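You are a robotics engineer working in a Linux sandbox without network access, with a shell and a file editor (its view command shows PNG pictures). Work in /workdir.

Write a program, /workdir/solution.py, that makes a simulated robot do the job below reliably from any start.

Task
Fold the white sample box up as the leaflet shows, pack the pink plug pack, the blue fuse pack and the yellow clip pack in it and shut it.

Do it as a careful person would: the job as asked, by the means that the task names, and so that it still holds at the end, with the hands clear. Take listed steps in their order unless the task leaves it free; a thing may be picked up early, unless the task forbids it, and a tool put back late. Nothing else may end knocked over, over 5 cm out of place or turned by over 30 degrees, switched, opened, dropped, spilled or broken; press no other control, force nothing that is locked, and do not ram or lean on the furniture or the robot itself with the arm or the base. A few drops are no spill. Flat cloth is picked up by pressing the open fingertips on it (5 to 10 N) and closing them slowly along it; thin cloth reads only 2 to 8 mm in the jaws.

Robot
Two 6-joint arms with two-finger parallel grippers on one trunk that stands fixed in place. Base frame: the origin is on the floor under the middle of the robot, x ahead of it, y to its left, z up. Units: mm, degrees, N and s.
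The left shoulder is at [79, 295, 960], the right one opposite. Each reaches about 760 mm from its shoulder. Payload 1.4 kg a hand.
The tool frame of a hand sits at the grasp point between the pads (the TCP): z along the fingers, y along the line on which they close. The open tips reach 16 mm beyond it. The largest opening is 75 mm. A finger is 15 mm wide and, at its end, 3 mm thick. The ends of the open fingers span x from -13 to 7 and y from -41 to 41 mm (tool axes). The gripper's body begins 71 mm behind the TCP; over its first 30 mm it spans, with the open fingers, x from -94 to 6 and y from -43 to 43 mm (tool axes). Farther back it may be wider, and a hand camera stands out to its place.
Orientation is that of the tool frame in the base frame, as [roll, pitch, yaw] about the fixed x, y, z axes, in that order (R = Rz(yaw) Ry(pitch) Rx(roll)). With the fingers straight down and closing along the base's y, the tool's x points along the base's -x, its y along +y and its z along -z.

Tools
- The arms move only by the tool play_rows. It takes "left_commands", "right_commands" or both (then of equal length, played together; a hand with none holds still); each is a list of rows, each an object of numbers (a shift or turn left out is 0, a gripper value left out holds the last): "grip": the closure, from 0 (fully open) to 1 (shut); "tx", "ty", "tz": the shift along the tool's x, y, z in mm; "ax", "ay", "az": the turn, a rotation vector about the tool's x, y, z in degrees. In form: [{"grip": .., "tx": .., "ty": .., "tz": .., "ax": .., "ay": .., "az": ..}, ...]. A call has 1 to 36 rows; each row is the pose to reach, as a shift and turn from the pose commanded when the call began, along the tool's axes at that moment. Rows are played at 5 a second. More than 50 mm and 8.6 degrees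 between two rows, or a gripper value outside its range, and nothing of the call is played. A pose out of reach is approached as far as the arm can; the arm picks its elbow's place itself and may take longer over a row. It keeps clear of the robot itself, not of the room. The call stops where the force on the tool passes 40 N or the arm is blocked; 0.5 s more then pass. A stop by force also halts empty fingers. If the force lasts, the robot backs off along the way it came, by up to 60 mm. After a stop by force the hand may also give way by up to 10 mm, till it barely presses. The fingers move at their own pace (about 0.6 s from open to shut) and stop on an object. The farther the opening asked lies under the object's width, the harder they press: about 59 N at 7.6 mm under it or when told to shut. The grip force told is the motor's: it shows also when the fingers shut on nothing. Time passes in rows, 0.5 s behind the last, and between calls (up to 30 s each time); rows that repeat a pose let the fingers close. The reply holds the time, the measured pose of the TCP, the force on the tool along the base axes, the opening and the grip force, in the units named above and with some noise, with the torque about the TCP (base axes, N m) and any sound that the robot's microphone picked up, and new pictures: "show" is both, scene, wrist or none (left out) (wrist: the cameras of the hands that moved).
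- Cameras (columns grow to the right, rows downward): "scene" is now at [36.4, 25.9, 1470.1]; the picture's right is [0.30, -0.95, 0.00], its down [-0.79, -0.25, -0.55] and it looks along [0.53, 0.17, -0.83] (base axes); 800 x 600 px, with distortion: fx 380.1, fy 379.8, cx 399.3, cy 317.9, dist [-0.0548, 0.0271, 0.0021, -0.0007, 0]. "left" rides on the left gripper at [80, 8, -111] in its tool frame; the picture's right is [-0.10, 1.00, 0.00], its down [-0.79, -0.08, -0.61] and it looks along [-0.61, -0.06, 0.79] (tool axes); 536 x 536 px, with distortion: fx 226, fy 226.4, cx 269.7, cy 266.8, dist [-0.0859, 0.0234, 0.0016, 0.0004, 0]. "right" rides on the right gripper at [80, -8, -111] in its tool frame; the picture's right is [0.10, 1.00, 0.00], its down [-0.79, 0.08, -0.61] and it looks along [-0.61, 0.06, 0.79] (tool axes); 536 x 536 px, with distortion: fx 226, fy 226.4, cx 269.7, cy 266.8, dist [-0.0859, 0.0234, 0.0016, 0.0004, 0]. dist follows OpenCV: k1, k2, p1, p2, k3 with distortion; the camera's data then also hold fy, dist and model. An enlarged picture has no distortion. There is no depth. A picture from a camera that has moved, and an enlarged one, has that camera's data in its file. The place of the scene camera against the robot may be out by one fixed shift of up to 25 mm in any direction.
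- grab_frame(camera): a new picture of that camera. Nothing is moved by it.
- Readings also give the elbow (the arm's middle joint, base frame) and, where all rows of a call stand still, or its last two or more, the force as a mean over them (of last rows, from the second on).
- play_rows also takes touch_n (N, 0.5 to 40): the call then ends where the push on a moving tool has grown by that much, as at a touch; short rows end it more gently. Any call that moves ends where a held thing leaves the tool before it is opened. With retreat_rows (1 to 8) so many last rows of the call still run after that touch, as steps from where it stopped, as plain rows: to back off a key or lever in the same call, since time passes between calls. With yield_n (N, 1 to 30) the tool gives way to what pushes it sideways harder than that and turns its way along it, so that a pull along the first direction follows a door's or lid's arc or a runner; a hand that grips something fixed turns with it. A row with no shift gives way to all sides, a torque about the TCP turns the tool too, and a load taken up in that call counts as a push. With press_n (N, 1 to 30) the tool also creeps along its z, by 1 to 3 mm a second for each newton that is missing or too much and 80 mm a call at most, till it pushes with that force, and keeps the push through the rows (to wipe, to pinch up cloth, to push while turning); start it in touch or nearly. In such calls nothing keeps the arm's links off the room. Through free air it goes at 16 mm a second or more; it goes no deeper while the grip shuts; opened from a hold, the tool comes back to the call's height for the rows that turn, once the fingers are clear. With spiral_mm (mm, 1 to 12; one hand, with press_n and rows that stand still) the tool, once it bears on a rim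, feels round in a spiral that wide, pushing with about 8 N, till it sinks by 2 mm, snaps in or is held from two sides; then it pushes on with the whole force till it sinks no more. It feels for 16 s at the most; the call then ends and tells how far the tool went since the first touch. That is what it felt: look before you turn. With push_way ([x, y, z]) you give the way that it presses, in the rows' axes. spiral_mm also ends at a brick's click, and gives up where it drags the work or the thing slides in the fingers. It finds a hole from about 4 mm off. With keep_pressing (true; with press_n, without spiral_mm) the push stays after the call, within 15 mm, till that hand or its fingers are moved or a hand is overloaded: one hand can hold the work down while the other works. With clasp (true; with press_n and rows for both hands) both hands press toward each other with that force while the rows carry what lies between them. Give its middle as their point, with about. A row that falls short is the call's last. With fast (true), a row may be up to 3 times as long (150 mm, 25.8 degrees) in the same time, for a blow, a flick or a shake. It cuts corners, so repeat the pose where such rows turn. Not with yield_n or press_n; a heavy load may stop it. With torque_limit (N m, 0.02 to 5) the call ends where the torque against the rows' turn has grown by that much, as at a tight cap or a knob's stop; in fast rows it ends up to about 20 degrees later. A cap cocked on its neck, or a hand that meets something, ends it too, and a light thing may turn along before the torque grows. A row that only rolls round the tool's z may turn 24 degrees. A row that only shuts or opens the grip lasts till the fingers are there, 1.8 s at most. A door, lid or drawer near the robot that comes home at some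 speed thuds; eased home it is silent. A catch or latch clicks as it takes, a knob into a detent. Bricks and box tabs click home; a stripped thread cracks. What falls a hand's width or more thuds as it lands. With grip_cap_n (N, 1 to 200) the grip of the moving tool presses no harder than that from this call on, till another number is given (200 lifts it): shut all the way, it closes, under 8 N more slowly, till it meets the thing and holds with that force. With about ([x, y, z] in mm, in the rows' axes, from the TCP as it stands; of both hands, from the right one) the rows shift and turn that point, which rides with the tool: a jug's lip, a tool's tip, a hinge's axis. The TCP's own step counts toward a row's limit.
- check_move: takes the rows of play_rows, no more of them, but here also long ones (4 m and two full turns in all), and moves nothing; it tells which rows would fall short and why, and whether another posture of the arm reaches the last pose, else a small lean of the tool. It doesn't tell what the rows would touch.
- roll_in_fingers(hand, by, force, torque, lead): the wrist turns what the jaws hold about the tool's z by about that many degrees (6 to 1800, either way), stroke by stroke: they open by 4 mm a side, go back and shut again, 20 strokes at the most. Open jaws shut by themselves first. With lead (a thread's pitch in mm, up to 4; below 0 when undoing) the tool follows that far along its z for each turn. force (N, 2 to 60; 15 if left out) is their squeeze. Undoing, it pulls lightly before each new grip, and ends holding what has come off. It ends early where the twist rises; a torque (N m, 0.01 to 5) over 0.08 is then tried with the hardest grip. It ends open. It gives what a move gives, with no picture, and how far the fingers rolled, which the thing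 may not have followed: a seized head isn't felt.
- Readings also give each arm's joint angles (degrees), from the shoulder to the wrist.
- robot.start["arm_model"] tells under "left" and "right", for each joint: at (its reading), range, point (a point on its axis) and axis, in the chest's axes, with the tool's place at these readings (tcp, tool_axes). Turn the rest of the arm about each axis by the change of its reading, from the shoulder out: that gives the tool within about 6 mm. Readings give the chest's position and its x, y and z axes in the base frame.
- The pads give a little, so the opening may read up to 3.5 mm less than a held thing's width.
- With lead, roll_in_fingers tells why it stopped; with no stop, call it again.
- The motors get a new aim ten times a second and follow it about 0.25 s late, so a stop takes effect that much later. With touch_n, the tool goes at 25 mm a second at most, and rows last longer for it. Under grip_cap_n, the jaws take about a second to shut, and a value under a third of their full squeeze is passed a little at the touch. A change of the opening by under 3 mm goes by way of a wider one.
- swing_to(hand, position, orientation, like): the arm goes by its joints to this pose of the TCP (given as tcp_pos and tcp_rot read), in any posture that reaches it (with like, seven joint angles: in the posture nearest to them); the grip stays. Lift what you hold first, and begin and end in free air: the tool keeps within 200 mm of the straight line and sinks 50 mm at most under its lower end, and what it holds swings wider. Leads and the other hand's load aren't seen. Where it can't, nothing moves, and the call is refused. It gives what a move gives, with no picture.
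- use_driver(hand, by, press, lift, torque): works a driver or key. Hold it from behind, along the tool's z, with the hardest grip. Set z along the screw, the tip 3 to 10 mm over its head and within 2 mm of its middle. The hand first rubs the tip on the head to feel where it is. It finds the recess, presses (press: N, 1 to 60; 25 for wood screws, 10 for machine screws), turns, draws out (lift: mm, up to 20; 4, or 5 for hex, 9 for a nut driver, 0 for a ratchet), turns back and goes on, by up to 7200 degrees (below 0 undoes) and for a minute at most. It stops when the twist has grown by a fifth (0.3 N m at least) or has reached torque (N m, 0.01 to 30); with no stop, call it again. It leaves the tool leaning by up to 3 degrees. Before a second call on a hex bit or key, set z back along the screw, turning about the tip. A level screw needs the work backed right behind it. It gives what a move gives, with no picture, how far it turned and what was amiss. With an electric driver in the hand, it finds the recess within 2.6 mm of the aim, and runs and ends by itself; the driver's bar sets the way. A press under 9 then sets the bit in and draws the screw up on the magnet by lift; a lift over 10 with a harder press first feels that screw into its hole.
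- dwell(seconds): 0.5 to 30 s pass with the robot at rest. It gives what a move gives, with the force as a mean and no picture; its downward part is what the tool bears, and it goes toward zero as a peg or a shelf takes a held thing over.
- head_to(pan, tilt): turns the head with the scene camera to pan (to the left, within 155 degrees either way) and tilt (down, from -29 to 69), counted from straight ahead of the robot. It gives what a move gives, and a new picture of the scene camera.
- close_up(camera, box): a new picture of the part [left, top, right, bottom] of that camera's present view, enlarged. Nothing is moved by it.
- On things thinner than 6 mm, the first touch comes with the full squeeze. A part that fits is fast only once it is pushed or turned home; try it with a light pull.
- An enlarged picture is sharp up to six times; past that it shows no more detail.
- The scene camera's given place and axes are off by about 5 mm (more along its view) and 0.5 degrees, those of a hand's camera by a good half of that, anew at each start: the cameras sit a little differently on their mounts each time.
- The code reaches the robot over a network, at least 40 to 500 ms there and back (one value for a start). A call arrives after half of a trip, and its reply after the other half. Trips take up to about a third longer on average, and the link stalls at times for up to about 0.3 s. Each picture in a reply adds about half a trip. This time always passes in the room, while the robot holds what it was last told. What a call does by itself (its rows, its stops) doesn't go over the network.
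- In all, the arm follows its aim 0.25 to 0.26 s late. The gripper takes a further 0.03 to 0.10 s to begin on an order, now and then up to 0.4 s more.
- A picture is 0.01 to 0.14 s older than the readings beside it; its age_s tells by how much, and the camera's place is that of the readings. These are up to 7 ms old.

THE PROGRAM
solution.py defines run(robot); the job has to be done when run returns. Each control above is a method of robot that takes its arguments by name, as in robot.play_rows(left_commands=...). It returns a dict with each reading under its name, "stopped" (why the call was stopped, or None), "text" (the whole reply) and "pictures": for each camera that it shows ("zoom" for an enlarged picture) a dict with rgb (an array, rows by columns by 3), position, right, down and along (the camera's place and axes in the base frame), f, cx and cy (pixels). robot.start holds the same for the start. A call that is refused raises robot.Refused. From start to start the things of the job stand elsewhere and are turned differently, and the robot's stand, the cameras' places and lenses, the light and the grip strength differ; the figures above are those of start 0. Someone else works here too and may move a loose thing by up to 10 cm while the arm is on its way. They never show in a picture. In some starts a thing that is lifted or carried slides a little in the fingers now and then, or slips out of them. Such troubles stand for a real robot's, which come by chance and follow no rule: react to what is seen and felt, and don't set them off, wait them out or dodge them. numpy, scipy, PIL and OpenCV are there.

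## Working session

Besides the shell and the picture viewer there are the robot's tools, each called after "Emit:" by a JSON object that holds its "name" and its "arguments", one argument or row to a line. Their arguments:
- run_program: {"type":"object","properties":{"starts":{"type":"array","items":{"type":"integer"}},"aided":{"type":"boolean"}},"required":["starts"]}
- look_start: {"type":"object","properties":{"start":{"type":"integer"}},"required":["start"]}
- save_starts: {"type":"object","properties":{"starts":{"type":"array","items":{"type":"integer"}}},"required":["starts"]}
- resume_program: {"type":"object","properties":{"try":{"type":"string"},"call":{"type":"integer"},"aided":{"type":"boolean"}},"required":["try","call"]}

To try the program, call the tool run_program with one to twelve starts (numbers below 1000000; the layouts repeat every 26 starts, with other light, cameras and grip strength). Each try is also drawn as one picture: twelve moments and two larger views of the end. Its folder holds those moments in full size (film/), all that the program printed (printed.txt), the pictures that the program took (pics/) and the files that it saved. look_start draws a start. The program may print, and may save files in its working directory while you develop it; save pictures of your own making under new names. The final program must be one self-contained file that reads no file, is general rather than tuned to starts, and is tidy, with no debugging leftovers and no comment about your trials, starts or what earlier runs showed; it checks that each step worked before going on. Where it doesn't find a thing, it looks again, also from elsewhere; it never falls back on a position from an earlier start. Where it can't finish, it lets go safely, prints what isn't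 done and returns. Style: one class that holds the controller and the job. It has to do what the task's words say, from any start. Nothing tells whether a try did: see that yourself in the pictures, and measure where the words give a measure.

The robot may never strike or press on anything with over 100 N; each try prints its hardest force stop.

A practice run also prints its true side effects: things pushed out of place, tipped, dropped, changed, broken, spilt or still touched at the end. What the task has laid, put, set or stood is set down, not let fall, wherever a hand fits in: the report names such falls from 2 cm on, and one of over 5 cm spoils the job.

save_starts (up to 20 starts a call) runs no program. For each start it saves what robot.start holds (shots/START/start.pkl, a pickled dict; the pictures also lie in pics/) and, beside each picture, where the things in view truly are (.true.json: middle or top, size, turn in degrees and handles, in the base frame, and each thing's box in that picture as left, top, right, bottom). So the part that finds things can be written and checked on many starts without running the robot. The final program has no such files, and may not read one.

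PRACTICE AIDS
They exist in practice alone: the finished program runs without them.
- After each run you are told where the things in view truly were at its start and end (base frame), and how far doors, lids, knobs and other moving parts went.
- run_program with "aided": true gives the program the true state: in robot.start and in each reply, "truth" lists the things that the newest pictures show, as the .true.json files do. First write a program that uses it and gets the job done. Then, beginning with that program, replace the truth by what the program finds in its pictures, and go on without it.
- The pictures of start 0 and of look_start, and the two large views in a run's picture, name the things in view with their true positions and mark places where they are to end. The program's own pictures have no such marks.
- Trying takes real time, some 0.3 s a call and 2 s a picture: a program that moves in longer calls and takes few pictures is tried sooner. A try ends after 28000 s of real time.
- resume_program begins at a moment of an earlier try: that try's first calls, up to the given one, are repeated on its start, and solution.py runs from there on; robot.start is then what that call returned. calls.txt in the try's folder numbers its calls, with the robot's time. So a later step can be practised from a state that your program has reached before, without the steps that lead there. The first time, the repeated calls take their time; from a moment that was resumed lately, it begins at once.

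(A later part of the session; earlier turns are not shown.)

```bash
cd /workdir && for r in 052 053 054; do grep "^#\|heard" runs/${r}_start7/log.txt | cut -c1-175 | tail -32; echo; done; cat exp/e31.py
```

```text
# [(14, 'right', (1, np.int64(0))), (12, 'right', (1, np.int64(8))), (10, 'right', (1, np.int64(16))), (6, 'right', (1, np.int64(24))), (4, 'right', (1, np.int64(-8)))]
# right (1, np.int64(0))
# saved 166 
# 168 miss [-4.5 -2.6 -1.5] ex [-3. -2. -1.] F [ 1. -1.  0.] w0 front=0 rim=13 inner=7 NFE=78 FFE=94 NS=82 FS=78
# 170 miss [-1.3 -1.3  0.7] ex [-4. -3. -1.] F [1. 1. 0.] w0 front=0 rim=13 inner=7 NFE=78 FFE=94 NS=82 FS=78
# 172 miss [ 1.5  0.6 -2.2] ex [-3. -2. -2.] F [-0. -1.  0.] w0 front=0 rim=14 inner=8 NFE=78 FFE=94 NS=82 FS=78
# 174 miss [0.6 5.4 2.9] ex [-3.  1. -0.] F [-2. -5.  2.] w0 front=-0 rim=22 inner=12 NFE=78 FFE=94 NS=82 FS=78
# 176 miss [ 0.8  1.  -0.7] ex [-2.  2. -1.] F [-1. -6.  1.] w0 front=0 rim=26 inner=16 NFE=78 FFE=94 NS=82 FS=78
# 178 miss [-1.2 -3.7  1.2] ex [-3. -0.  0.] F [ 0. -3. -3.] w0 front=17 rim=31 inner=17 NFE=78 FFE=94 NS=82 FS=78
# 180 miss [-1.2 -3.8  0.4] ex [-4. -3.  1.] F [-1. -1. -3.] w0 front=37 rim=28 inner=15 NFE=78 FFE=94 NS=82 FS=78
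# 182 miss [ 0.2 -2.4  0.5] ex [-4. -5.  1.] F [-1. -2. -2.] w10 front=52 rim=27 inner=15 NFE=79 FFE=94 NS=80 FS=78
# 184 miss [-0.1 -0.9 -1.6] ex [-4. -6. -0.] F [-1. -2.  1.] w24 front=66 rim=26 inner=15 NFE=83 FFE=94 NS=78 FS=78
# 186 miss [ 0.1 -3.1 -2.5] ex [-4. -8. -2.] F [-3. -2.  1.] w38 front=80 rim=26 inner=14 NFE=87 FFE=94 NS=78 FS=78
# 188 miss [-0.2 -0.3 -1. ] ex [-4. -8. -3.] F [-1. -2.  2.] w38 front=90 rim=27 inner=15 NFE=94 FFE=94 NS=78 FS=78
# 190 miss [ 0.   2.5 -0.5] ex [-4. -6. -3.] F [-1. -2.  5.] w38 front=92 rim=36 inner=21 NFE=98 FFE=99 NS=78 FS=78
# 192 miss [ 0.3  4.5 -4.7] ex [-4. -3. -6.] F [-2. -1.  9.] w38 front=92 rim=35 inner=34 NFE=98 FFE=99 NS=78 FS=78
# 194 miss [0.2 3.5 0.8] ex [-3. -1. -6.] F [-1. -3.  9.] w38 front=92 rim=30 inner=58 NFE=96 FFE=97 NS=78 FS=78
# 196 miss [0.3 3.5 1.2] ex [-3.  2. -5.] F [-3. -3. 10.] w38 front=92 rim=31 inner=59 NFE=96 FFE=97 NS=79 FS=79
# 198 miss [0.3 3.1 1.2] ex [-3.  4. -4.] F [-1. -3.  9.] w38 front=92 rim=32 inner=59 NFE=97 FFE=97 NS=79 FS=79
# 200 miss [-0.1  2.5 -6.2] ex [-3.  6. -8.] F [-1. -3.  9.] w31 front=92 rim=33 inner=60 NFE=97 FFE=97 NS=80 FS=80
# 202 miss [ 0.3  2.4 -5.1] ex [ -3.   8. -12.] F [-2. -4. 11.] w31 front=92 rim=34 inner=62 NFE=97 FFE=97 NS=80 FS=80
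# 204 miss [ 0.1  2.2 -3.9] ex [ -3.   9. -15.] F [-1. -4. 12.] w31 front=92 rim=33 inner=67 NFE=96 FFE=96 NS=80 FS=80
# 206 miss [-0.7 -4.4  4.5] ex [ -3.   6. -11.] F [-0. -3.  9.] w31 front=91 rim=28 inner=88 NFE=93 FFE=93 NS=81 FS=81
# 208 miss [-1.1 -4.  -0.2] ex [ -4.   3. -12.] F [-2. -2. 10.] w28 front=91 rim=28 inner=96 NFE=92 FFE=92 NS=82 FS=82
# saved 210 

# 174 miss [-0.6 -1.4 -0. ] ex [-6. -3. -1.] F [ 1. -2. -1.] w10 front=50 rim=28 inner=16 NFE=79 FFE=94 NS=80 FS=78
# 179 miss [1.2 1.  3.7] ex [-3. -6. -1.] F [-1. -3.  7.] w25 front=92 rim=37 inner=23 NFE=99 FFE=100 NS=78 FS=78
# 181 miss [1.5 0.9 3.2] ex [-2. -5.  1.] F [ 1. -1.  7.] w25 front=92 rim=37 inner=23 NFE=99 FFE=100 NS=78 FS=78
# 183 miss [2.1 0.6 0.9] ex [-1. -5.  2.] F [-1. -2. 14.] w25 front=92 rim=38 inner=29 NFE=99 FFE=99 NS=78 FS=78
# 185 miss [2.5 0.2 4.6] ex [ 1. -5.  5.] F [-0. -0. 14.] w25 front=92 rim=36 inner=59 NFE=97 FFE=97 NS=80 FS=80
# 187 miss [2.4 1.  6.4] ex [ 3. -4.  9.] F [ 0. -0. 12.] w25 front=91 rim=36 inner=71 NFE=95 FFE=96 NS=82 FS=82
# 189 miss [ 2.8  4.3 11.3] ex [ 5. -1. 17.] F [-0.  1.  9.] w25 front=88 rim=38 inner=93 NFE=89 FFE=89 NS=83 FS=83
# 191 miss [ 2.1  6.  11.2] ex [ 6.  3. 25.] F [-1.  1.  6.] w25 front=88 rim=36 inner=97 NFE=89 FFE=89 NS=84 FS=84
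# 193 miss [2.1 5.8 9.4] ex [ 8.  7. 25.] F [-0.  1.  6.] w25 front=88 rim=35 inner=98 NFE=89 FFE=89 NS=84 FS=84
# 195 miss [ 2.4  4.4 10. ] ex [ 9. 10. 25.] F [-0.  1.  5.] w25 front=88 rim=35 inner=100 NFE=89 FFE=89 NS=84 FS=84
# 197 miss [ 2.5  3.2 11.9] ex [11. 13. 25.] F [-0.  1.  5.] w25 front=88 rim=35 inner=101 NFE=89 FFE=89 NS=84 FS=84
# 199 miss [ 2.7  2.  14. ] ex [13. 14. 25.] F [-0.  1.  5.] w25 front=88 rim=35 inner=103 NFE=89 FFE=89 NS=84 FS=84
# 201 miss [ 2.2  2.1 13.9] ex [14. 15. 25.] F [-0.  1.  4.] w25 front=88 rim=35 inner=105 NFE=89 FFE=89 NS=84 FS=84
# 203 miss [ 2.3  1.4 15.5] ex [16. 16. 25.] F [-1.  1.  4.] w25 front=89 rim=35 inner=106 NFE=89 FFE=89 NS=85 FS=85
# 205 miss [ 1.9  1.4 16.8] ex [17. 17. 25.] F [-1.  1.  4.] w25 front=89 rim=35 inner=108 NFE=89 FFE=89 NS=85 FS=85
# 207 miss [ 2.1  1.4 17.3] ex [19. 18. 25.] F [-1.  1.  3.] w25 front=89 rim=35 inner=109 NFE=89 FFE=89 NS=85 FS=85
# 209 miss [ 0.7  0.5 12.6] ex [19. 19. 25.] F [1. 2. 4.] w22 front=89 rim=35 inner=112 NFE=90 FFE=90 NS=85 FS=85
# 211 miss [ 0.   1.  12.7] ex [19. 19. 25.] F [-0.  1.  3.] w22 front=89 rim=35 inner=112 NFE=89 FFE=89 NS=85 FS=85
# 213 miss [ 1.1  0.1 13. ] ex [20. 19. 25.] F [-2. -1.  4.] w22 front=89 rim=35 inner=112 NFE=89 FFE=89 NS=85 FS=85
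# 215 miss [ 0.2  1.2 13.1] ex [20. 20. 25.] F [-3. -1.  4.] w22 front=89 rim=35 inner=112 NFE=89 FFE=89 NS=85 FS=85
# 218 miss [-0.7 -1.3  6. ] ex [20. 19. 25.] F [-2. -4.  2.] w21 front=91 rim=33 inner=119 NFE=91 FFE=91 NS=86 FS=86
# 220 miss [-3.3 -1.5  7.3] ex [17. 18. 25.] F [5. 2. 3.] w20 front=91 rim=32 inner=123 NFE=90 FFE=90 NS=86 FS=86
# 222 miss [-5.  -1.2  8.3] ex [14. 17. 25.] F [4. 3. 2.] w20 front=90 rim=32 inner=124 NFE=90 FFE=90 NS=86 FS=86
# 224 miss [-4.1 -2.4  1.3] ex [11. 16. 25.] F [4. 2. 0.] w17 front=90 rim=36 inner=124 NFE=90 FFE=90 NS=86 FS=86
# 226 miss [-3.7 -2.2  1.8] ex [ 9. 14. 25.] F [ 2. -1. -0.] w17 front=91 rim=37 inner=124 NFE=90 FFE=90 NS=87 FS=87
# 228 miss [-3.5 -2.2  1.6] ex [ 6. 13. 25.] F [2. 1. 0.] w17 front=91 rim=38 inner=124 NFE=90 FFE=90 NS=87 FS=87
# 230 miss [-3.2 -2.1  1.5] ex [ 4. 11. 25.] F [4. 2. 0.] w16 front=91 rim=38 inner=124 NFE=90 FFE=90 NS=87 FS=87
# 232 miss [-2.7 -1.9 -3.6] ex [ 2. 10. 22.] F [ 0. -2. -2.] w10 front=91 rim=51 inner=123 NFE=90 FFE=90 NS=87 FS=87
# 234 miss [-2.7 -1.8 -3.3] ex [ 0.  9. 20.] F [ 3.  0. -1.] w10 front=91 rim=55 inner=121 NFE=90 FFE=90 NS=87 FS=87
# 236 miss [-1.6 -1.6 -2.5] ex [-1.  7. 18.] F [ 2.  1. -1.] w9 front=91 rim=56 inner=121 NFE=90 FFE=90 NS=87 FS=87
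# 238 miss [-0.9 -1.4 -1.3] ex [-2.  7. 17.] F [ 2.  1. -0.] w9 front=91 rim=57 inner=120 NFE=90 FFE=90 NS=88 FS=88
# saved 239 

# 241 miss [0. 0. 0.] ex [0. 0. 0.] F [2. 1. 8.] w9 front=91 rim=59 inner=120 NFE=90 FFE=90 NS=88 FS=88
# saved 242 
# 244 miss [0. 0. 0.] ex [0. 0. 0.] F [1. 1. 8.] w9 front=91 rim=59 inner=120 NFE=90 FFE=90 NS=88 FS=88
# 246 miss [0. 0. 0.] ex [0. 0. 0.] F [-0. -0.  7.] w8 front=91 rim=59 inner=120 NFE=90 FFE=90 NS=88 FS=88
# 248 miss [0. 0. 0.] ex [0. 0. 0.] F [ 1.  1. 22.] w8 front=91 rim=59 inner=120 NFE=90 FFE=90 NS=88 FS=88
# 250 miss [0. 0. 0.] ex [0. 0. 0.] F [-2. -2.  5.] w9 front=91 rim=60 inner=120 NFE=90 FFE=90 NS=88 FS=88
# saved 251 
# [[-0.95, 0.07, 0.3], [-0.09, 0.86, -0.5], [-0.29, -0.5, -0.81]]
# 255 miss [-32.5 -44.2 -62.2] ex [-23. -25. -25.] F [-2.  0.  1.] w0 front=91 rim=60 inner=120 NFE=90 FFE=90 NS=88 FS=88
# 257 miss [-32.6 -44.1 -62.3] ex [-25. -25. -25.] F [-1.  0.  0.] w0 front=91 rim=60 inner=120 NFE=90 FFE=90 NS=88 FS=88
# 259 miss [-32.7 -44.1 -62.3] ex [-25. -25. -25.] F [-1.  1.  0.] w0 front=91 rim=60 inner=120 NFE=90 FFE=90 NS=88 FS=88
# 261 miss [-32.7 -44.1 -62.3] ex [-25. -25. -25.] F [-1.  0.  0.] w0 front=91 rim=60 inner=120 NFE=90 FFE=90 NS=88 FS=88
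# 262 press left aim [42.8 -5.8 91.2] at [44.4 -7.9 94.2] F [-0.1 -0.   0.5] gap 14/12 
# 263 miss [0. 0. 0.] ex [0. 0. 0.] F [-1. -2.  5.] w9 front=91 rim=60 inner=120 NFE=90 FFE=90 NS=88 FS=88
# 264 press left aim [15.3  9.6 47.3] at [16.9  7.6 49.4] F [-0.4  0.1  0.5] gap 41/37 
# 265 miss [0. 0. 0.] ex [0. 0. 0.] F [-1. -1.  5.] w9 front=91 rim=60 inner=120 NFE=90 FFE=90 NS=88 FS=88
# 266 press left aim [-2.4 18.9 25.2] at [ 0.2 16.7 27.3] F [-0.7  0.1  0.4] gap 53/52 
# 267 miss [0. 0. 0.] ex [0. 0. 0.] F [-1. -2.  5.] w9 front=91 rim=60 inner=120 NFE=90 FFE=90 NS=88 FS=88
# 268 press left aim [-2.4 18.9 25.2] at [ 0.2 16.7 27.2] F [-0.4 -0.   0.4] gap 52/52 
# 269 miss [0. 0. 0.] ex [0. 0. 0.] F [-1. -1.  5.] w9 front=91 rim=60 inner=120 NFE=90 FFE=90 NS=88 FS=88
# saved 270 

def run(robot):
    j=Dev(robot,STATE)
    rows=np.array([(101,3,-45,0,0,0,3,0),(80,2,-45,0,1,0,4,0),(69,14,-45,0,4,-1.5,6,0),(58,35,-42,0,3,-1.5,8,0),(46,50,-38,0,2,-1.5,8,0),(31,61,-34,10,2,-1,8,0),(14,68,-29,20,2,0,8,0),(-2,69,-24,25,2,1,6,0),(-16,66,-22,25,2,2.5,4,0),
      (-17,58,-22,25,2,7,4,0),(-17,52,-22,25,2,13,3,0),(-17,49,-22,25,2,15,3,6),(-17,48,-22,25,2,15,3,6),(-17,47,-22,25,2,15,3,6),(-18,41,-10,22,1,13,3,0),(-17,33,0,21,1,10,3,0),(-13,27,0,16,1,6,3,0),(-7,26,0,8,1,3,3,1)])
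    h='right'; way=(h,j.crease_frame('front'),1,0); tools,aims=j.straddling(way,rows[:,:6])
    tr=j.trace; j.trace=lambda h,m,e: j.opening[h]>1 and j.where(h)[2,3]<75 and tr(h,m,e)
    j.follow(h,tools,aims,rows[:,3],rows[:,6],rows[:,7],grip_cap_n=25)
    j.save(); j.snap('b',(0,-50,20),100)
```

```bash
cd /workdir && for r in 057 058 059; do grep "^#\|heard" runs/${r}_start7/log.txt | cut -c1-175 | tail -26; echo; done
```

```text
# 260 miss [-1.5 -1.1 -3. ] ex [ -8. -10. -14.] F [-1. -1.  2.] w20 front=57 rim=60 inner=20 NS=77
# 262 miss [-0.9 -1.3 -6. ] ex [ -8. -11. -16.] F [-1. -3.  3.] w22 front=73 rim=49 inner=20 NS=76
# 264 miss [-0.9 -2.5 -6.2] ex [ -9. -13. -16.] F [-1. -3.  3.] w22 front=74 rim=49 inner=20 NS=76
# 266 miss [-0.9 -3.2 -6.4] ex [ -9. -15. -16.] F [-1. -4.  3.] w22 front=76 rim=49 inner=20 NS=76
# 268 miss [-1.  -3.1 -6.7] ex [-10. -16. -16.] F [ 1. -2.  3.] w22 front=76 rim=49 inner=20 NS=76
# 270 miss [-0.7  2.  -0.1] ex [-10. -15. -16.] F [-0. -3.  1.] w30 front=79 rim=52 inner=20 NS=76
# 272 miss [-0.2 -2.1  1.1] ex [-10. -16. -15.] F [-1. -2.  1.] w35 front=89 rim=52 inner=21 NS=78
# 274 miss [ 0.4 -0.8  0.8] ex [-10. -16. -15.] F [-1. -4.  7.] w31 front=92 rim=52 inner=36 NS=82
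# 276 miss [ 0.4 -2.  -4.8] ex [-10. -16. -16.] F [-1. -5. 12.] w27 front=91 rim=60 inner=36 NS=85
# 278 miss [ 0.2 -2.3 -3. ] ex [-10. -16. -16.] F [-1. -4. 11.] w27 front=91 rim=65 inner=36 NS=87
# 280 miss [-0.1 -2.1  0.4] ex [-10. -16. -16.] F [-1. -3. 10.] w27 front=90 rim=79 inner=38 NS=90
# 282 miss [ 6.8 -0.1 24.8] ex [ -6. -16. -11.] F [0. 0. 3.] w25 front=88 rim=96 inner=62 NS=90
# 284 miss [ 6.4  1.  24.4] ex [ -2. -15.  -6.] F [-1.  1. -0.] w25 front=88 rim=96 inner=62 NS=90
# 286 miss [ 6.2  1.6 23.8] ex [  2. -14.  -1.] F [-1.  1. -2.] w25 front=88 rim=96 inner=62 NS=90
# 288 miss [ 5.8  1.6 22.7] ex [  5. -14.   4.] F [-1.  1. -2.] w25 front=88 rim=96 inner=62 NS=90
# 290 miss [ 5.7  2.4 19.7] ex [  9. -12.   9.] F [-1.  2. -3.] w18 front=88 rim=79 inner=88 NS=89
# 292 miss [ 5.4  2.9 19.3] ex [ 12. -10.  14.] F [-2.  1. -5.] w18 front=88 rim=78 inner=89 NS=89
# 294 miss [ 4.4  3.5 14.6] ex [15. -8. 16.] F [-2.  1. -3.] w17 front=89 rim=78 inner=90 NS=89
# 297 miss [-0.5  3.7  5.3] ex [14. -6. 16.] F [ 0.  2. -1.] w10 front=90 rim=70 inner=108 NS=88
# 299 miss [-0.1  5.   5.1] ex [14. -3. 16.] F [-1.  1. -1.] w10 front=90 rim=70 inner=108 NS=88
# 301 miss [-0.   5.1  4.5] ex [14.  0. 16.] F [-1. -0. -1.] w10 front=90 rim=70 inner=108 NS=88
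# 303 miss [0.1 4.8 4. ] ex [14.  3. 16.] F [-2. -1. -1.] w10 front=90 rim=70 inner=109 NS=88
# saved 304 
# 306 miss [0. 0. 0.] ex [0. 0. 0.] F [-1. -1. -1.] w9 front=90 rim=74 inner=106 NS=88
# 308 miss [0. 0. 0.] ex [0. 0. 0.] F [-1. -1. -1.] w9 front=90 rim=74 inner=106 NS=88
# saved 309 

# 283 miss [0. 0. 0.] ex [0. 0. 0.] F [ 0. -0.  3.] w19 front=88 rim=82 inner=83 NS=89
# 285 miss [0. 0. 0.] ex [0. 0. 0.] F [ 0. -1.  3.] w14 front=89 rim=72 inner=101 NS=88
# 287 miss [0. 0. 0.] ex [0. 0. 0.] F [ 0. -0.  4.] w9 front=90 rim=74 inner=106 NS=88
# 289 miss [0. 0. 0.] ex [0. 0. 0.] F [1. 1. 4.] w9 front=90 rim=74 inner=106 NS=88
# 289 a right aim [-14.9 -70.5  -7.1] at [ -0.6 -59.2   3.9] F [1.3 1.2 3.9] gap 43/77 
# 291 miss [0. 0. 0.] ex [0. 0. 0.] F [2. 2. 4.] w9 front=90 rim=75 inner=106 NS=88
# 293 miss [0. 0. 0.] ex [0. 0. 0.] F [1. 1. 2.] w20 front=90 rim=76 inner=103 NS=88

# 295 miss [-3.7 -1.8 -0.7] ex [-2. -1. -0.] F [-2. -3.  0.] w36 front=90 rim=76 inner=103 NS=88
# 297 miss [-3.7 -1.9 -3. ] ex [-4. -2. -2.] F [0. 0. 0.] w0 front=90 rim=76 inner=102 NS=88
# 299 miss [0.8 1.4 4.9] ex [-4. -1.  1.] F [1. 1. 0.] w0 front=90 rim=76 inner=102 NS=88
# 301 miss [0.6 0.5 2.3] ex [-4. -1.  2.] F [-1. -1. -0.] w0 front=90 rim=76 inner=102 NS=88
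# 303 miss [-1.  -0.9 -0.8] ex [-4. -2.  2.] F [-0. -1. -0.] w0 front=90 rim=77 inner=102 NS=88
# 305 miss [-1.4 -1.9 -3.9] ex [-5. -3. -1.] F [ 1.  1. -0.] w0 front=90 rim=77 inner=102 NS=88
# 307 miss [ 0.5 -0.5  0.5] ex [-5. -3. -0.] F [ 0.  0. -0.] w0 front=90 rim=77 inner=102 NS=88
308 play_rows 590.0 [([-0.3, 2.3, 19.7], 0.0), ([0.0, 0.4, 3.5], 0.0)] ['heard: click, click'] 
# 308 p right aim [ -2.8 -65.1  38.3] at [  4.8 -58.4  47.8] F [0.8 0.7 3.6] gap 52/86 
# 309 miss [0. 0. 0.] ex [0. 0. 0.] F [1. 1. 4.] w0 front=89 rim=81 inner=98 NS=89
# 310 p right aim [-13.5 -78.   16. ] at [  5.  -59.2  45.9] F [ 0.8  0.8 10.2] gap 52/87 
# 311 miss [0. 0. 0.] ex [0. 0. 0.] F [ 1.  1. 10.] w0 front=89 rim=81 inner=98 NS=89
# 312 p right aim [-25.1 -91.7  -5.1] at [  3.2 -58.3  43.6] F [ 2.3  1.4 17.8] gap 50/80 
# 313 miss [0. 0. 0.] ex [0. 0. 0.] F [ 2.  1. 18.] w0 front=89 rim=85 inner=94 NS=89
# 314 p right aim [ -37.4 -106.4  -24.7] at [  1.9 -59.1  40.5] F [ 0.9  0.5 21.7] gap 50/78 
# 315 miss [0. 0. 0.] ex [0. 0. 0.] F [ 1.  1. 22.] w0 front=90 rim=89 inner=90 NS=89
# 316 p right aim [ -43.6 -113.6  -33.5] at [  0.9 -59.8  38.8] F [ 1.5  0.9 25.7] gap 50/79 
# 317 miss [0. 0. 0.] ex [0. 0. 0.] F [ 2.  1. 26.] w0 front=90 rim=91 inner=88 NS=89
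# 319 miss [0. 0. 0.] ex [0. 0. 0.] F [-0.  0. -0.] w0 front=89 rim=91 inner=88 NS=89
# 325 LOOK [-43.4  20.2  -0.2] rim=13 inner=7 FS=78 FFE=94 FBE=83 NS=82 NFE=78 NBE=89
# saved 326 
```

```bash
cd /workdir && for e in 38 40 42 43; do cat exp/e$e.py; done; for r in 061 065 068 069; do grep "^#\|heard" runs/${r}_start7/log.txt | sed 's/ex \[[^]]*\] //' | cut -c1-150 | tail -34; echo; done
```

```text
def outer(x,z,r,w,*rest): return (x-w*np.cos(np.radians(r)),z-w*np.sin(np.radians(r)),r,w,*rest)
def run(robot):
    j=Dev(robot,STATE); z=np.zeros(3)
    def go(way,rows,**k):
        rows=np.array(rows,float); tools,aims=j.straddling(way,rows[:,:6]); h=way[0]
        j.say(h,'room',j.reach_room(h,aims).min().round(),'gap',j.other_gap(h,j.bulk(h,tools,20)).min().round(),j.world_gap(j.bulk(h,tools,20)).min().round())
        j.follow(h,tools,aims,rows[:,3],rows[:,6],rows[:,7],**k)
    def to(way,row): j.travel(way[0],j.straddling(way,[row])[0][0],row[3])
    j.shown=['back','lid','flap','near wing','far wing','near back ear','far back ear']
    R=('right',j.crease_frame('front'),1,8)
    j.verbose=False
    to(R,(-20,62,0,34,0,0)); go(R,[(-20,55,0,34,0,0,3,0),(-20,10,0,34,0,0,4,0),(-3.3,10,0,0,0,0,9,1)],grip_cap_n=40)
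    S=pose([35,0,0],turn('z',-5)); j.box=j.box@S
    go(R,[(-1,13,-12,0,0,0,4,0)]); j.verbose=True
    L=('left',j.crease_frame('back'),-1,0)
    to(L,(178,40,-45,0,0,0)); go(L,[(172,12,-45,0,0,0,9,0),(130,14,-45,0,0,0,9,0)])
    go(R,[(-3.3,10,0,0,0,8,9,0)]); j.look('right'); j.save()
    go(L,[(122,45,-45,0,0,-1.5,9,0),(104,80,-45,0,1,-1,9,0),(80,104,-43,0,1,-1,9,0),(54,119,-40,0,1.5,0,9,0),(6,131,-40,0,1.5,0,9,0),(-28,127,-42,0,2,1,6,0)])
    j.save()
    go(R,[outer(1.5,10,0,24,1,0,9,1),outer(1.5,36,0,24,1,0,3,0),outer(1.5,37,-22,40,1,0,3,0),outer(1.5,36,-45,40,1.5,0,3,0),outer(1.5,36,-45,0,1.5,0,3,1)])
    j.save()
    go(L,[(-70,97,-25,0,1.5,2,6,0),(-80,80,-22,0,1,2,5,0),(-84,68,-20,0,1,2.5,5,0)]); j.snap('a',(0,0,30),110)
    go(L,[(-87,58,-20,0,1,3,9,0),(-88,47,-20,0,1,4,9,1)]); j.save(); j.snap('b',(0,0,30),110)

def outer(x,z,r,w,*rest): return (x-w*np.cos(np.radians(r)),z-w*np.sin(np.radians(r)),r,w,*rest)
def run(robot):
    j=Dev(robot,STATE); z=np.zeros(3); rng=np.random.default_rng(1); data=[]
    j.park('left')
    for h,s in (('left',1),('right',-1)):
        q=j.inverse(h,j.command[h]); n=0
        while n<45:
            q2=q+rng.choice([-1,1],6)*rng.uniform(3,14,6)*(0.25 if n%5==4 else 1); P=j.forward(h,q2); T=inv(j.box)@j.true_pose(h,P)
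            if j.reach_room(h,T)<10 or not(880<P[2,3]<1010 and 230<P[0,3]<480 and 60<s*P[1,3]<450) or P[2,2]>-.7 or j.world_gap(j.bulk(h,T,75))<25: continue
            j.move(h,[inv(j.box)@j.true_pose(h,j.forward(h,q+(q2-q)*t)) for t in np.linspace(0,1,4+4*(n%2))[1:]],40.,rest=5*(n%7==6))
            data.append((h,n,q,q2,j.inverse(h,j.read_pose(h)),j.reading[h+'_wrist_force'])); q=q2; n+=1
        j.park(h)
    pickle.dump(data,open('fric.pkl','wb')); j.save()
    def go(way,rows,**k):
        rows=np.array(rows,float); tools,aims=j.straddling(way,rows[:,:6]); h=way[0]
        j.say(h,'room',j.reach_room(h,aims).min().round(),'gap',j.other_gap(h,j.bulk(h,aims,0)).min().round())
        for t,a,r in zip(tools,aims,rows):
            j.move(h,[a],10.,r[3],5*int(r[7]),**k); j.trace(h,apply(t,(0,0,16))-apply(inv(j.box)@j.where(h),(0,0,16)),z)
    def to(way,row): j.travel(way[0],j.straddling(way,[row])[0][0],row[3])
    j.shown=['back','lid','flap']
    R=('right',j.crease_frame('front'),1,8)
    j.verbose=False
    to(R,(-20,62,0,34,0,0)); go(R,[(-20,55,0,34,0,0,3,0),(-20,10,0,34,0,0,4,0),(-3.3,10,0,0,0,0,9,1)],grip_cap_n=40)
    S=pose([35,0,0],turn('z',-5)); j.box=j.box@S
    go(R,[(-1,17,-12,0,0,0,4,0)]); j.verbose=True
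    L=('left',j.crease_frame('back'),-1,0)
    to(L,(178,40,-45,0,0,0)); go(L,[(172,12,-45,0,0,0,9,0),(130,16,-45,0,0,0,9,0)])
    go(R,[(-3.3,10,0,0,0,8,9,0)]); j.look('right'); j.verbose=False
    go(L,[(122,45,-45,0,0,-1.5,9,0),(104,80,-45,0,1,-1,9,0),(80,104,-43,0,1,-1,9,0),(54,119,-40,0,1.5,0,9,0),(6,131,-40,0,1.5,0,9,0),(-28,127,-42,0,2,1,6,0)])
    go(R,[outer(1.5,10,0,24,1,0,9,1),outer(1.5,46,0,24,1,0,3,0),outer(1.5,42,-22,40,1,0,3,0),outer(1.5,36,-52,36,1.5,0,3,0)]); j.verbose=True
    go(L,[(-70,97,-30,0,1.5,2,6,0),(-80,80,-32,0,1,2,5,0)]); j.save()
    go(R,[(14,50,-55,0,0,0,9,0),(8,66,-55,0,0,0,3,0),(-7,62,-55,0,1,0,9,0),(-11,62,-55,0,3,0,9,0)])
    go(L,[(-80,68,-26,0,0,2.5,19,0)])
    go(R,[(20,70,-55,0,0,0,9,0)])
    go(L,[(-86,55,-26,0,0,3.5,19,0),(-88,47,-26,0,1,8,19,1)]); j.save(); j.snap('b',(0,0,30),110)
    go(L,[(-88,50,-26,0,0,0,19,0),(-88,62,-26,0,0,0,19,1),(-80,100,-26,0,0,0,19,1)]); j.snap('c',(0,0,30),110)

def outer(x,z,r,w,*rest): return (x-w*np.cos(np.radians(r)),z-w*np.sin(np.radians(r)),r,w,*rest)
def run(robot):
    j=Dev(robot,STATE); z=np.zeros(3)
    def go(way,rows,**k):
        rows=np.array(rows,float); tools,aims=j.straddling(way,rows[:,:6]); h=way[0]
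        j.say(h,'room',j.reach_room(h,aims).min().round(),'gap',j.other_gap(h,j.bulk(h,aims,rows[0,3])).min().round(),rows[-1,:6])
        for t,a,r in zip(tools,aims,rows):
            j.move(h,[a],8.,r[3],5*int(r[7]),**k)
            if r[6]<5: j.settle(h,r[6])
            j.trace(h,apply(t,(0,0,16))-j.tip(h),z)
    j.shown=['back','lid','flap']
    j.look('right')
    R=('right',j.crease_frame('front'),1,8)
    L=('left',j.crease_frame('back'),-1,0)
    rest=41
    def row(back,lid,flap,ml,off=0,a=25):
        A=dict(back=back,lid=lid,flap=flap); F=j.panel_pose('flap',A)
        p=apply(F,(0,217.6+a,-1.5-off))[1:]; c=apply(F,(0,217.6,1.5))[1:]; l=apply(j.panel_pose('lid',A),(0,104.7,1.5))[1:]
        mf=(0.035+0.0025*(flap-rest))*(off==0)
        f=np.linalg.solve([[-(p-c)[1],(p-c)[0]],[-(p-l)[1],(p-l)[0]]],[mf*1000,ml*1000])
        return (-61.5-p[0],p[1],-50,0,f[0],-f[1])
    go(R,[(45,80,-50,0,0,0,9,0),(30,122,-50,0,0,0,9,0),(*row(82,66,rest,0,8),2,0),(*row(82,66,rest+4,.14),9,0)])
    go(L,[(-70,112,-30,0,0,0,9,0),outer(14,50,-38,66,0,0,9,1),outer(9,36,-40,66,0,0,2,0),outer(3,36,-40,66,1,0,9,0)]); j.save()
    for b,l,f in ((86,62,58),(87,62,74),(88,62,88),(88,63,101)):
        r=row(b,l,f,.19); go(R,[(*r,9,0)]); go(L,[outer(3,36,-40,66,r[4],0,9,0)])
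    j.snap('a',(0,0,30),110); j.save()
    go(R,[(*row(88,70,103,.2),9,0),(*row(88,77,103,.2),9,0)])
    go(L,[outer(3,34,-27,56,r[4],2,9,0),outer(3,32,-21,54,r[4],6,9,0)])
    go(R,[(20,70,-50,0,0,0,9,0)])
    go(L,[outer(5,33,-10,60,0,12,9,1),outer(5,33,-10,60,0,18,9,1)]); j.save()
    go(L,[outer(5,35,-10,60,0,0,9,0),outer(15,110,-10,60,0,0,9,0)])
    for t in (5,10,30,30): j.robot.dwell(seconds=t); j.robot.grab_frame(camera='right'); j.say(t,j.tr()[:90])
    j.snap('c',(0,0,30),110)

def outer(x,z,r,w,*rest): return (x-w*np.cos(np.radians(r)),z-w*np.sin(np.radians(r)),r,w,*rest)
def run(robot):
    j=Dev(robot,STATE); z=np.zeros(3)
    def go(way,rows,**k):
        rows=np.array(rows,float); tools,aims=j.straddling(way,rows[:,:6]); h=way[0]
        j.say(h,'room',j.reach_room(h,aims).min().round(),'gap',j.other_gap(h,j.bulk(h,aims,rows[0,3])).min().round(),rows[-1,:6])
        for t,a,r in zip(tools,aims,rows):
            j.move(h,[a],8.,r[3],5*int(r[7]),**k)
            if r[6]<5: j.settle(h,r[6])
            j.trace(h,apply(t,(0,0,16))-j.tip(h),z)
    j.shown=['back','lid','flap']
    R=('right',j.crease_frame('front'),1,8)
    L=('left',j.crease_frame('back'),-1,0)
    rest=41
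    def row(back,lid,flap,ml,off=0,a=25):
        A=dict(back=back,lid=lid,flap=flap); F=j.panel_pose('flap',A)
        p=apply(F,(0,217.6+a,-1.5-off))[1:]; c=apply(F,(0,217.6,1.5))[1:]; l=apply(j.panel_pose('lid',A),(0,104.7,1.5))[1:]
        mf=(0.035+0.0025*(flap-rest))*(off==0)
        f=np.linalg.solve([[-(p-c)[1],(p-c)[0]],[-(p-l)[1],(p-l)[0]]],[mf*1000,ml*1000])
        return (-61.5-p[0],p[1],-50,0,f[0],-f[1])
    for roll,w,x,zz in ((-33,62,-10,71),(-28,58,-9,61),(-23,56,-8,52)):
        go(L,[outer(3,36,roll,w,5.1,1,9,0)]); go(R,[(x,zz,-50,0,5.1,2.5,9,0)])
    go(L,[outer(3,33,-20,54,4.5,5,9,0)]); j.save()
    go(R,[(20,70,-50,0,0,0,9,0)])
    go(L,[outer(5,33,-10,60,0,12,9,1),outer(5,33,-10,60,0,18,9,1)]); j.save()
    go(L,[outer(5,35,-10,60,0,0,9,0),outer(15,110,-10,60,0,0,9,0)])
    for t in (5,10,30,30): j.robot.dwell(seconds=t); j.robot.grab_frame(camera='right'); j.say(t,j.tr()[:90])
    j.snap('c',(0,0,30),110)
# 437 miss [0.1 0.  3.1] F [-2.  2. -0.] w0 back=57 lid=11 flap=96 NW=93 FW=88
# 439 miss [ 0.8  2.4 -0.2] F [2. 1. 0.] w0 back=82 lid=10 flap=96 NW=93 FW=88
# 441 miss [ 1.2 -3.   0.6] F [-0.  1.  1.] w0 back=91 lid=16 flap=96 NW=93 FW=88
# saved 442 
# right room 31.0 gap 34.0 62.0
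# 444 miss [-0.2  1.5  0.1] F [-1. -2.  1.] w24 back=91 lid=15 flap=96 NW=93 FW=88
# 446 miss [-0.2  0.5 13. ] F [ 0. -0. -1.] w24 back=91 lid=16 flap=96 NW=93 FW=88
# 448 miss [-0.   0.3  6.6] F [ 0. -2. -2.] w24 back=91 lid=16 flap=96 NW=93 FW=88
# 450 miss [-0.2  0.1  3.1] F [-0. -1. -1.] w24 back=91 lid=16 flap=96 NW=93 FW=88
# 452 miss [-0.   0.3  2.5] F [ 0. -0. -1.] w24 back=91 lid=16 flap=96 NW=93 FW=88
# 454 miss [ 1.3  1.5 -2. ] F [ 3.  0. -2.] w40 back=91 lid=15 flap=96 NW=93 FW=88
# 456 miss [-0.2 -1.6 -1.2] F [-2. -2. -0.] w40 back=91 lid=16 flap=96 NW=93 FW=88
# 458 miss [-2.1 -6.8 -9.5] F [-1. -1.  1.] w0 back=91 lid=20 flap=96 NW=93 FW=88
# 460 miss [-2.5 -5.7 -9.2] F [-0.  0.  1.] w0 back=91 lid=20 flap=96 NW=93 FW=88
# 462 miss [-1.8 -3.7 -7.2] F [-1. -0.  2.] w0 back=91 lid=19 flap=96 NW=93 FW=88
# 464 miss [-1.8 -3.6 -6.8] F [-0. -1.  3.] w0 back=91 lid=19 flap=96 NW=93 FW=88
# saved 465 
# left room 31.0 gap 36.0 118.0
# 467 miss [ 1.5 -2.   3.7] F [-2.  2.  0.] w0 back=91 lid=57 flap=96 NW=93 FW=88
# 469 miss [ 2.  -1.2  1.1] F [ 5. -1.  1.] w0 back=91 lid=70 flap=96 NW=93 FW=88
# 471 miss [ 1.8 -3.6 -7.4] F [-2.  3.  4.] w0 back=91 lid=72 flap=96 NW=93 FW=88
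# 473 miss [ 1.8 -3.5 -7. ] F [-0.  3.  6.] w0 back=91 lid=72 flap=96 NW=93 FW=88
# 475 miss [ 1.7 -3.7 -6.2] F [-3.  4.  8.] w1 back=91 lid=72 flap=96 NW=93 FW=88
# 477 miss [ 1.6 -3.8 -5.7] F [-3.  6.  9.] w1 back=91 lid=72 flap=96 NW=93 FW=88
# left room 32.0 gap 21.0 97.0
# 480 miss [  2.   -9.1 -13.8] F [0. 4. 9.] w0 back=91 lid=72 flap=96 NW=93 FW=88
# 482 miss [  1.9  -8.7 -13.6] F [-3.  7. 10.] w0 back=91 lid=72 flap=96 NW=93 FW=88
# 484 miss [  2.   -7.7 -13.7] F [-5.  9. 13.] w1 back=91 lid=72 flap=96 NW=93 FW=88
# 486 miss [  1.9  -7.5 -13.7] F [-5.  8. 14.] w1 back=91 lid=72 flap=96 NW=93 FW=88
# 488 miss [  2.1  -8.1 -24.1] F [-2.  9. 20.] w1 back=91 lid=72 flap=96 NW=93 FW=88
# 490 miss [  2.  -8. -24.] F [-3.  9. 20.] w1 back=91 lid=72 flap=95 NW=93 FW=88
# 492 miss [  1.8  -7.7 -24.1] F [-3.  9. 19.] w1 back=91 lid=72 flap=95 NW=93 FW=88
# 494 miss [  1.6  -7.5 -24. ] F [-4.  9. 20.] w1 back=91 lid=72 flap=95 NW=93 FW=88
# saved 495 

# saved 492 
# right room 38.0 gap 344.0
# right room 46.0 gap 402.0
# left room 26.0 gap 247.0
# 500 miss [ 0.6 -3.3 -0.4] F [ 3.  1. -1.] w0 back=-0 lid=-0 flap=86
# 502 miss [ 1.  -2.   3.3] F [ 2.  1. -0.] w0 back=-0 lid=-0 flap=86
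# right room 35.0 gap 222.0
# 504 miss [2.2 6.1 5.9] F [-3. -3. 10.] w9 lid=7 flap=86
# 505 LOOK [-27.6  10.6   0.3] front=90 rim=91 inner=90 lid=7 flap=86 FS=89 FFE=90 FBE=83 FW=88 NS=89 NFE=90 NBE=89 NW=93
# left room 35.0 gap 36.0
# right room 32.0 gap 28.0
# left room 37.0 gap 15.0
# 517 miss [ 1.7 -1.3  2.6] F [-1.  3.  1.] w0 back=91 lid=55 flap=86
# 519 miss [ 0.9 -7.7 -8.5] F [1. 2. 5.] w0 back=91 lid=58 flap=79
# saved 520 
# right room 45.0 gap 20.0
# 522 miss [-1.7 -1.   7.5] F [ 2.  1. -1.] w0 back=91 lid=62 flap=78
# 524 miss [-1.1  0.2 10.5] F [-0. -0. -1.] w0 back=91 lid=63 flap=78
# 526 miss [-0.2  0.4  5.6] F [ 1. -1. -1.] w0 back=91 lid=63 flap=87
# 528 miss [-0.2 -0.9  7.5] F [-1. -2. -2.] w0 back=91 lid=63 flap=96
# left room 37.0 gap 28.0
# 530 miss [ -0.2  -1.5 -12. ] F [-0.  2.  5.] w0 back=90 lid=65 flap=94
# right room 45.0 gap 62.0
# 532 miss [-3.2 -1.6  8.6] F [1. 1. 0.] w0 back=91 lid=70 flap=68
# left room 37.0 gap 64.0
# 534 miss [ 1.4 -4.  -0.7] F [0. 1. 5.] w0 back=91 lid=83 flap=47
# 536 miss [ 1.7 -5.7 -1.7] F [ 1.  3. 10.] w0 back=91 lid=88 flap=3
# saved 537 
# left room 33.0 gap 50.0
# 540 miss [ 0.4 -1.9 -3.1] F [-3.  1.  0.] w0 back=91 lid=86 flap=26
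# 542 miss [ 0.6 -1.9  3.8] F [-0.  1. -0.] w0 back=90 lid=82 flap=29
# 544 miss [3.5 1.2 4.7] F [-1. -0. -1.] w0 back=85 lid=78 flap=46

# left room 43.0 gap 56.0 [-47.6  78.4 -40.   66.    2.1   0. ]
# 570 miss [2.1 2.7 0.9] F [-1.  1. -1.] w66 back=83 lid=67 flap=65
# right room 49.0 gap 53.0 [ -8.2  87.9 -50.    0.    3.8   3. ]
# 572 miss [ 2.8 -2.8  6.3] F [ 2. -2.  3.] w0 back=83 lid=69 flap=78
# left room 43.0 gap 47.0 [-47.6  78.4 -40.   66.    3.8   0. ]
# 574 miss [2.3 4.7 0.7] F [-0.  3.  1.] w66 back=83 lid=68 flap=82
# right room 49.0 gap 42.0 [-10.9  81.5 -50.    0.    5.1   3.3]
# 576 miss [ 2.9 -3.6  5.4] F [-1. -2.  1.] w0 back=83 lid=70 flap=96
# left room 43.0 gap 38.0 [-47.6  78.4 -40.   66.    5.1   0. ]
# 578 miss [2.  6.4 0.3] F [ 2.  4. -1.] w66 back=83 lid=69 flap=100
# right room 49.0 gap 32.0 [-15.2  76.6 -50.    0.    6.4   3.6]
# 580 miss [ 3.3 -4.5  4.8] F [ 3. -3.  1.] w0 back=84 lid=70 flap=118
# left room 43.0 gap 29.0 [-47.6  78.4 -40.   66.    6.4   0. ]
# 582 miss [2.3 7.7 0. ] F [ 1.  5. -1.] w66 back=84 lid=70 flap=121
# saved 584 
# right room 49.0 gap 33.0 [-11.6  49.  -50.    0.    7.3   2.1]
# 586 miss [  5.5 -11.9   2.3] F [ 0. -2.  0.] w0 back=81 lid=64 flap=119
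# 588 miss [  4.7 -15.1  -3.5] F [-1. -2.  1.] w0 back=80 lid=64 flap=108
# left room 40.0 gap 18.0 [-47.4  51.4 -21.   54.    6.4   6. ]
# 590 miss [  4.2  25.2 -17. ] F [-0.  3.  5.] w57 back=83 lid=61 flap=120
# 592 miss [  4.3  31.2 -17.6] F [-2.  3.  9.] w54 back=87 lid=65 flap=135
# right room 46.0 gap 62.0 [ 20.  70. -50.   0.   0.   0.]
# 594 miss [4.3 3.1 8.2] F [-0.  1. -0.] w0 back=85 lid=67 flap=52
# left room 36.0 gap 92.0 [-54.1  43.4 -10.   60.    0.   18. ]
# 596 miss [ 4.1 17.8  3.9] F [-0. -2. 12.] w61 back=87 lid=96 flap=-60
# 598 miss [ 5.1 17.   5.6] F [ 0. -2. 20.] w61 back=87 lid=97 flap=-69
# saved 599 
# left room 27.0 gap 84.0 [-44.1 120.4 -10.   60.    0.    0. ]
# 601 miss [ 2.8  7.8 -2.4] F [ 0. -0.  1.] w60 back=87 lid=91 flap=-36
# 603 miss [0.9 4.5 1.6] F [ 1. -0. -1.] w60 back=60 lid=61 flap=-9
# 5 rim=89.0 lid=60.7 front=89.3 inner=90.0 flap=-8.7 NFE=89.5 FW=87.5 NW=91.3 back=60.3 FS=90
# 10 rim=89.0 lid=60.7 front=89.3 inner=90.0 flap=-8.7 NFE=89.5 FW=87.5 NW=91.3 back=60.0 FS=89
# 30 rim=89.0 lid=60.6 front=89.3 inner=90.0 flap=-8.7 NFE=89.5 FW=87.5 NW=91.3 FS=89.9 back=59
# 30 rim=89.0 lid=60.6 front=89.3 inner=90.1 flap=-8.6 NFE=89.5 FW=87.5 NW=91.3 FS=89.8 back=59

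# left room 42.0 gap 34.0 [-49.   69.8 -33.   62.    5.1   1. ]
# 579 miss [ 2.7  8.6 -0.8] F [0. 3. 1.] w63 back=85 lid=70 flap=106
# right room 49.0 gap 33.0 [-10.   71.  -50.    0.    5.1   2.5]
# 581 miss [ 3.1 -4.6  1.4] F [ 0. -4.  3.] w0 back=84 lid=72 flap=114
# left room 41.0 gap 31.0 [-48.2  63.2 -28.   58.    5.1   1. ]
# 583 miss [ 2.3 10.5 -2.9] F [4. 4. 1.] w63 back=84 lid=74 flap=119
# right room 48.0 gap 33.0 [ -9.   61.  -50.    0.    5.1   2.5]
# 585 miss [ 3.5 -3.6  6.7] F [-0. -3. -0.] w0 back=84 lid=74 flap=120
# left room 39.0 gap 30.0 [-48.5  57.9 -23.   56.    5.1   1. ]
# 587 miss [ 1.5 17.4 -6.1] F [-1.  4.  2.] w57 back=85 lid=75 flap=132
# right room 48.0 gap 33.0 [ -8.   52.  -50.    0.    5.1   2.5]
# 589 miss [ 3.4 -5.1  5.1] F [ 0. -2.  2.] w0 back=85 lid=75 flap=128
# left room 39.0 gap 43.0 [-47.7  51.5 -20.   54.    4.5   5. ]
# 591 miss [ 1.7 18.  -6. ] F [-0.  1.  6.] w54 back=85 lid=80 flap=138
# saved 592 
# right room 46.0 gap 75.0 [ 20.  70. -50.   0.   0.   0.]
# 594 miss [-1.6 -0.1  1.1] F [ 2. -1. -2.] w0 back=86 lid=83 flap=92
# left room 36.0 gap 92.0 [-54.1  43.4 -10.   60.    0.   18. ]
# 596 miss [ 6.3 10.   3.1] F [-1. -1. 14.] w60 back=87 lid=96 flap=83
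# 598 miss [7.1 9.9 4.1] F [ 1. -0. 22.] w60 back=87 lid=96 flap=83
# saved 599 
# left room 27.0 gap 84.0 [-44.1 120.4 -10.   60.    0.    0. ]
# 601 miss [2.8 6.6 0.5] F [-1.  1. -0.] w60 back=87 lid=96 flap=83
# 603 miss [0.7 2.6 2.1] F [-1.  0. -1.] w60 back=87 lid=96 flap=83
# 5 rim=89.0 front=89.3 inner=90.0 flap=83.4 NFE=89.5 lid=96.0 back=87.3 FS=89.8 NBE=89.3 NW=9
# 10 rim=89.0 front=89.3 inner=90.0 flap=83.4 NFE=89.5 lid=96.0 back=87.3 FS=89.8 NBE=89.3 NW=9
# 30 rim=89.0 front=89.3 inner=90.0 flap=83.4 NFE=89.5 lid=96.0 back=87.3 FS=89.8 NBE=89.3 NW=9
# 30 rim=89.0 front=89.3 inner=90.0 flap=83.4 NFE=89.5 lid=96.0 back=87.3 FS=89.8 NBE=89.3 NW=9
```

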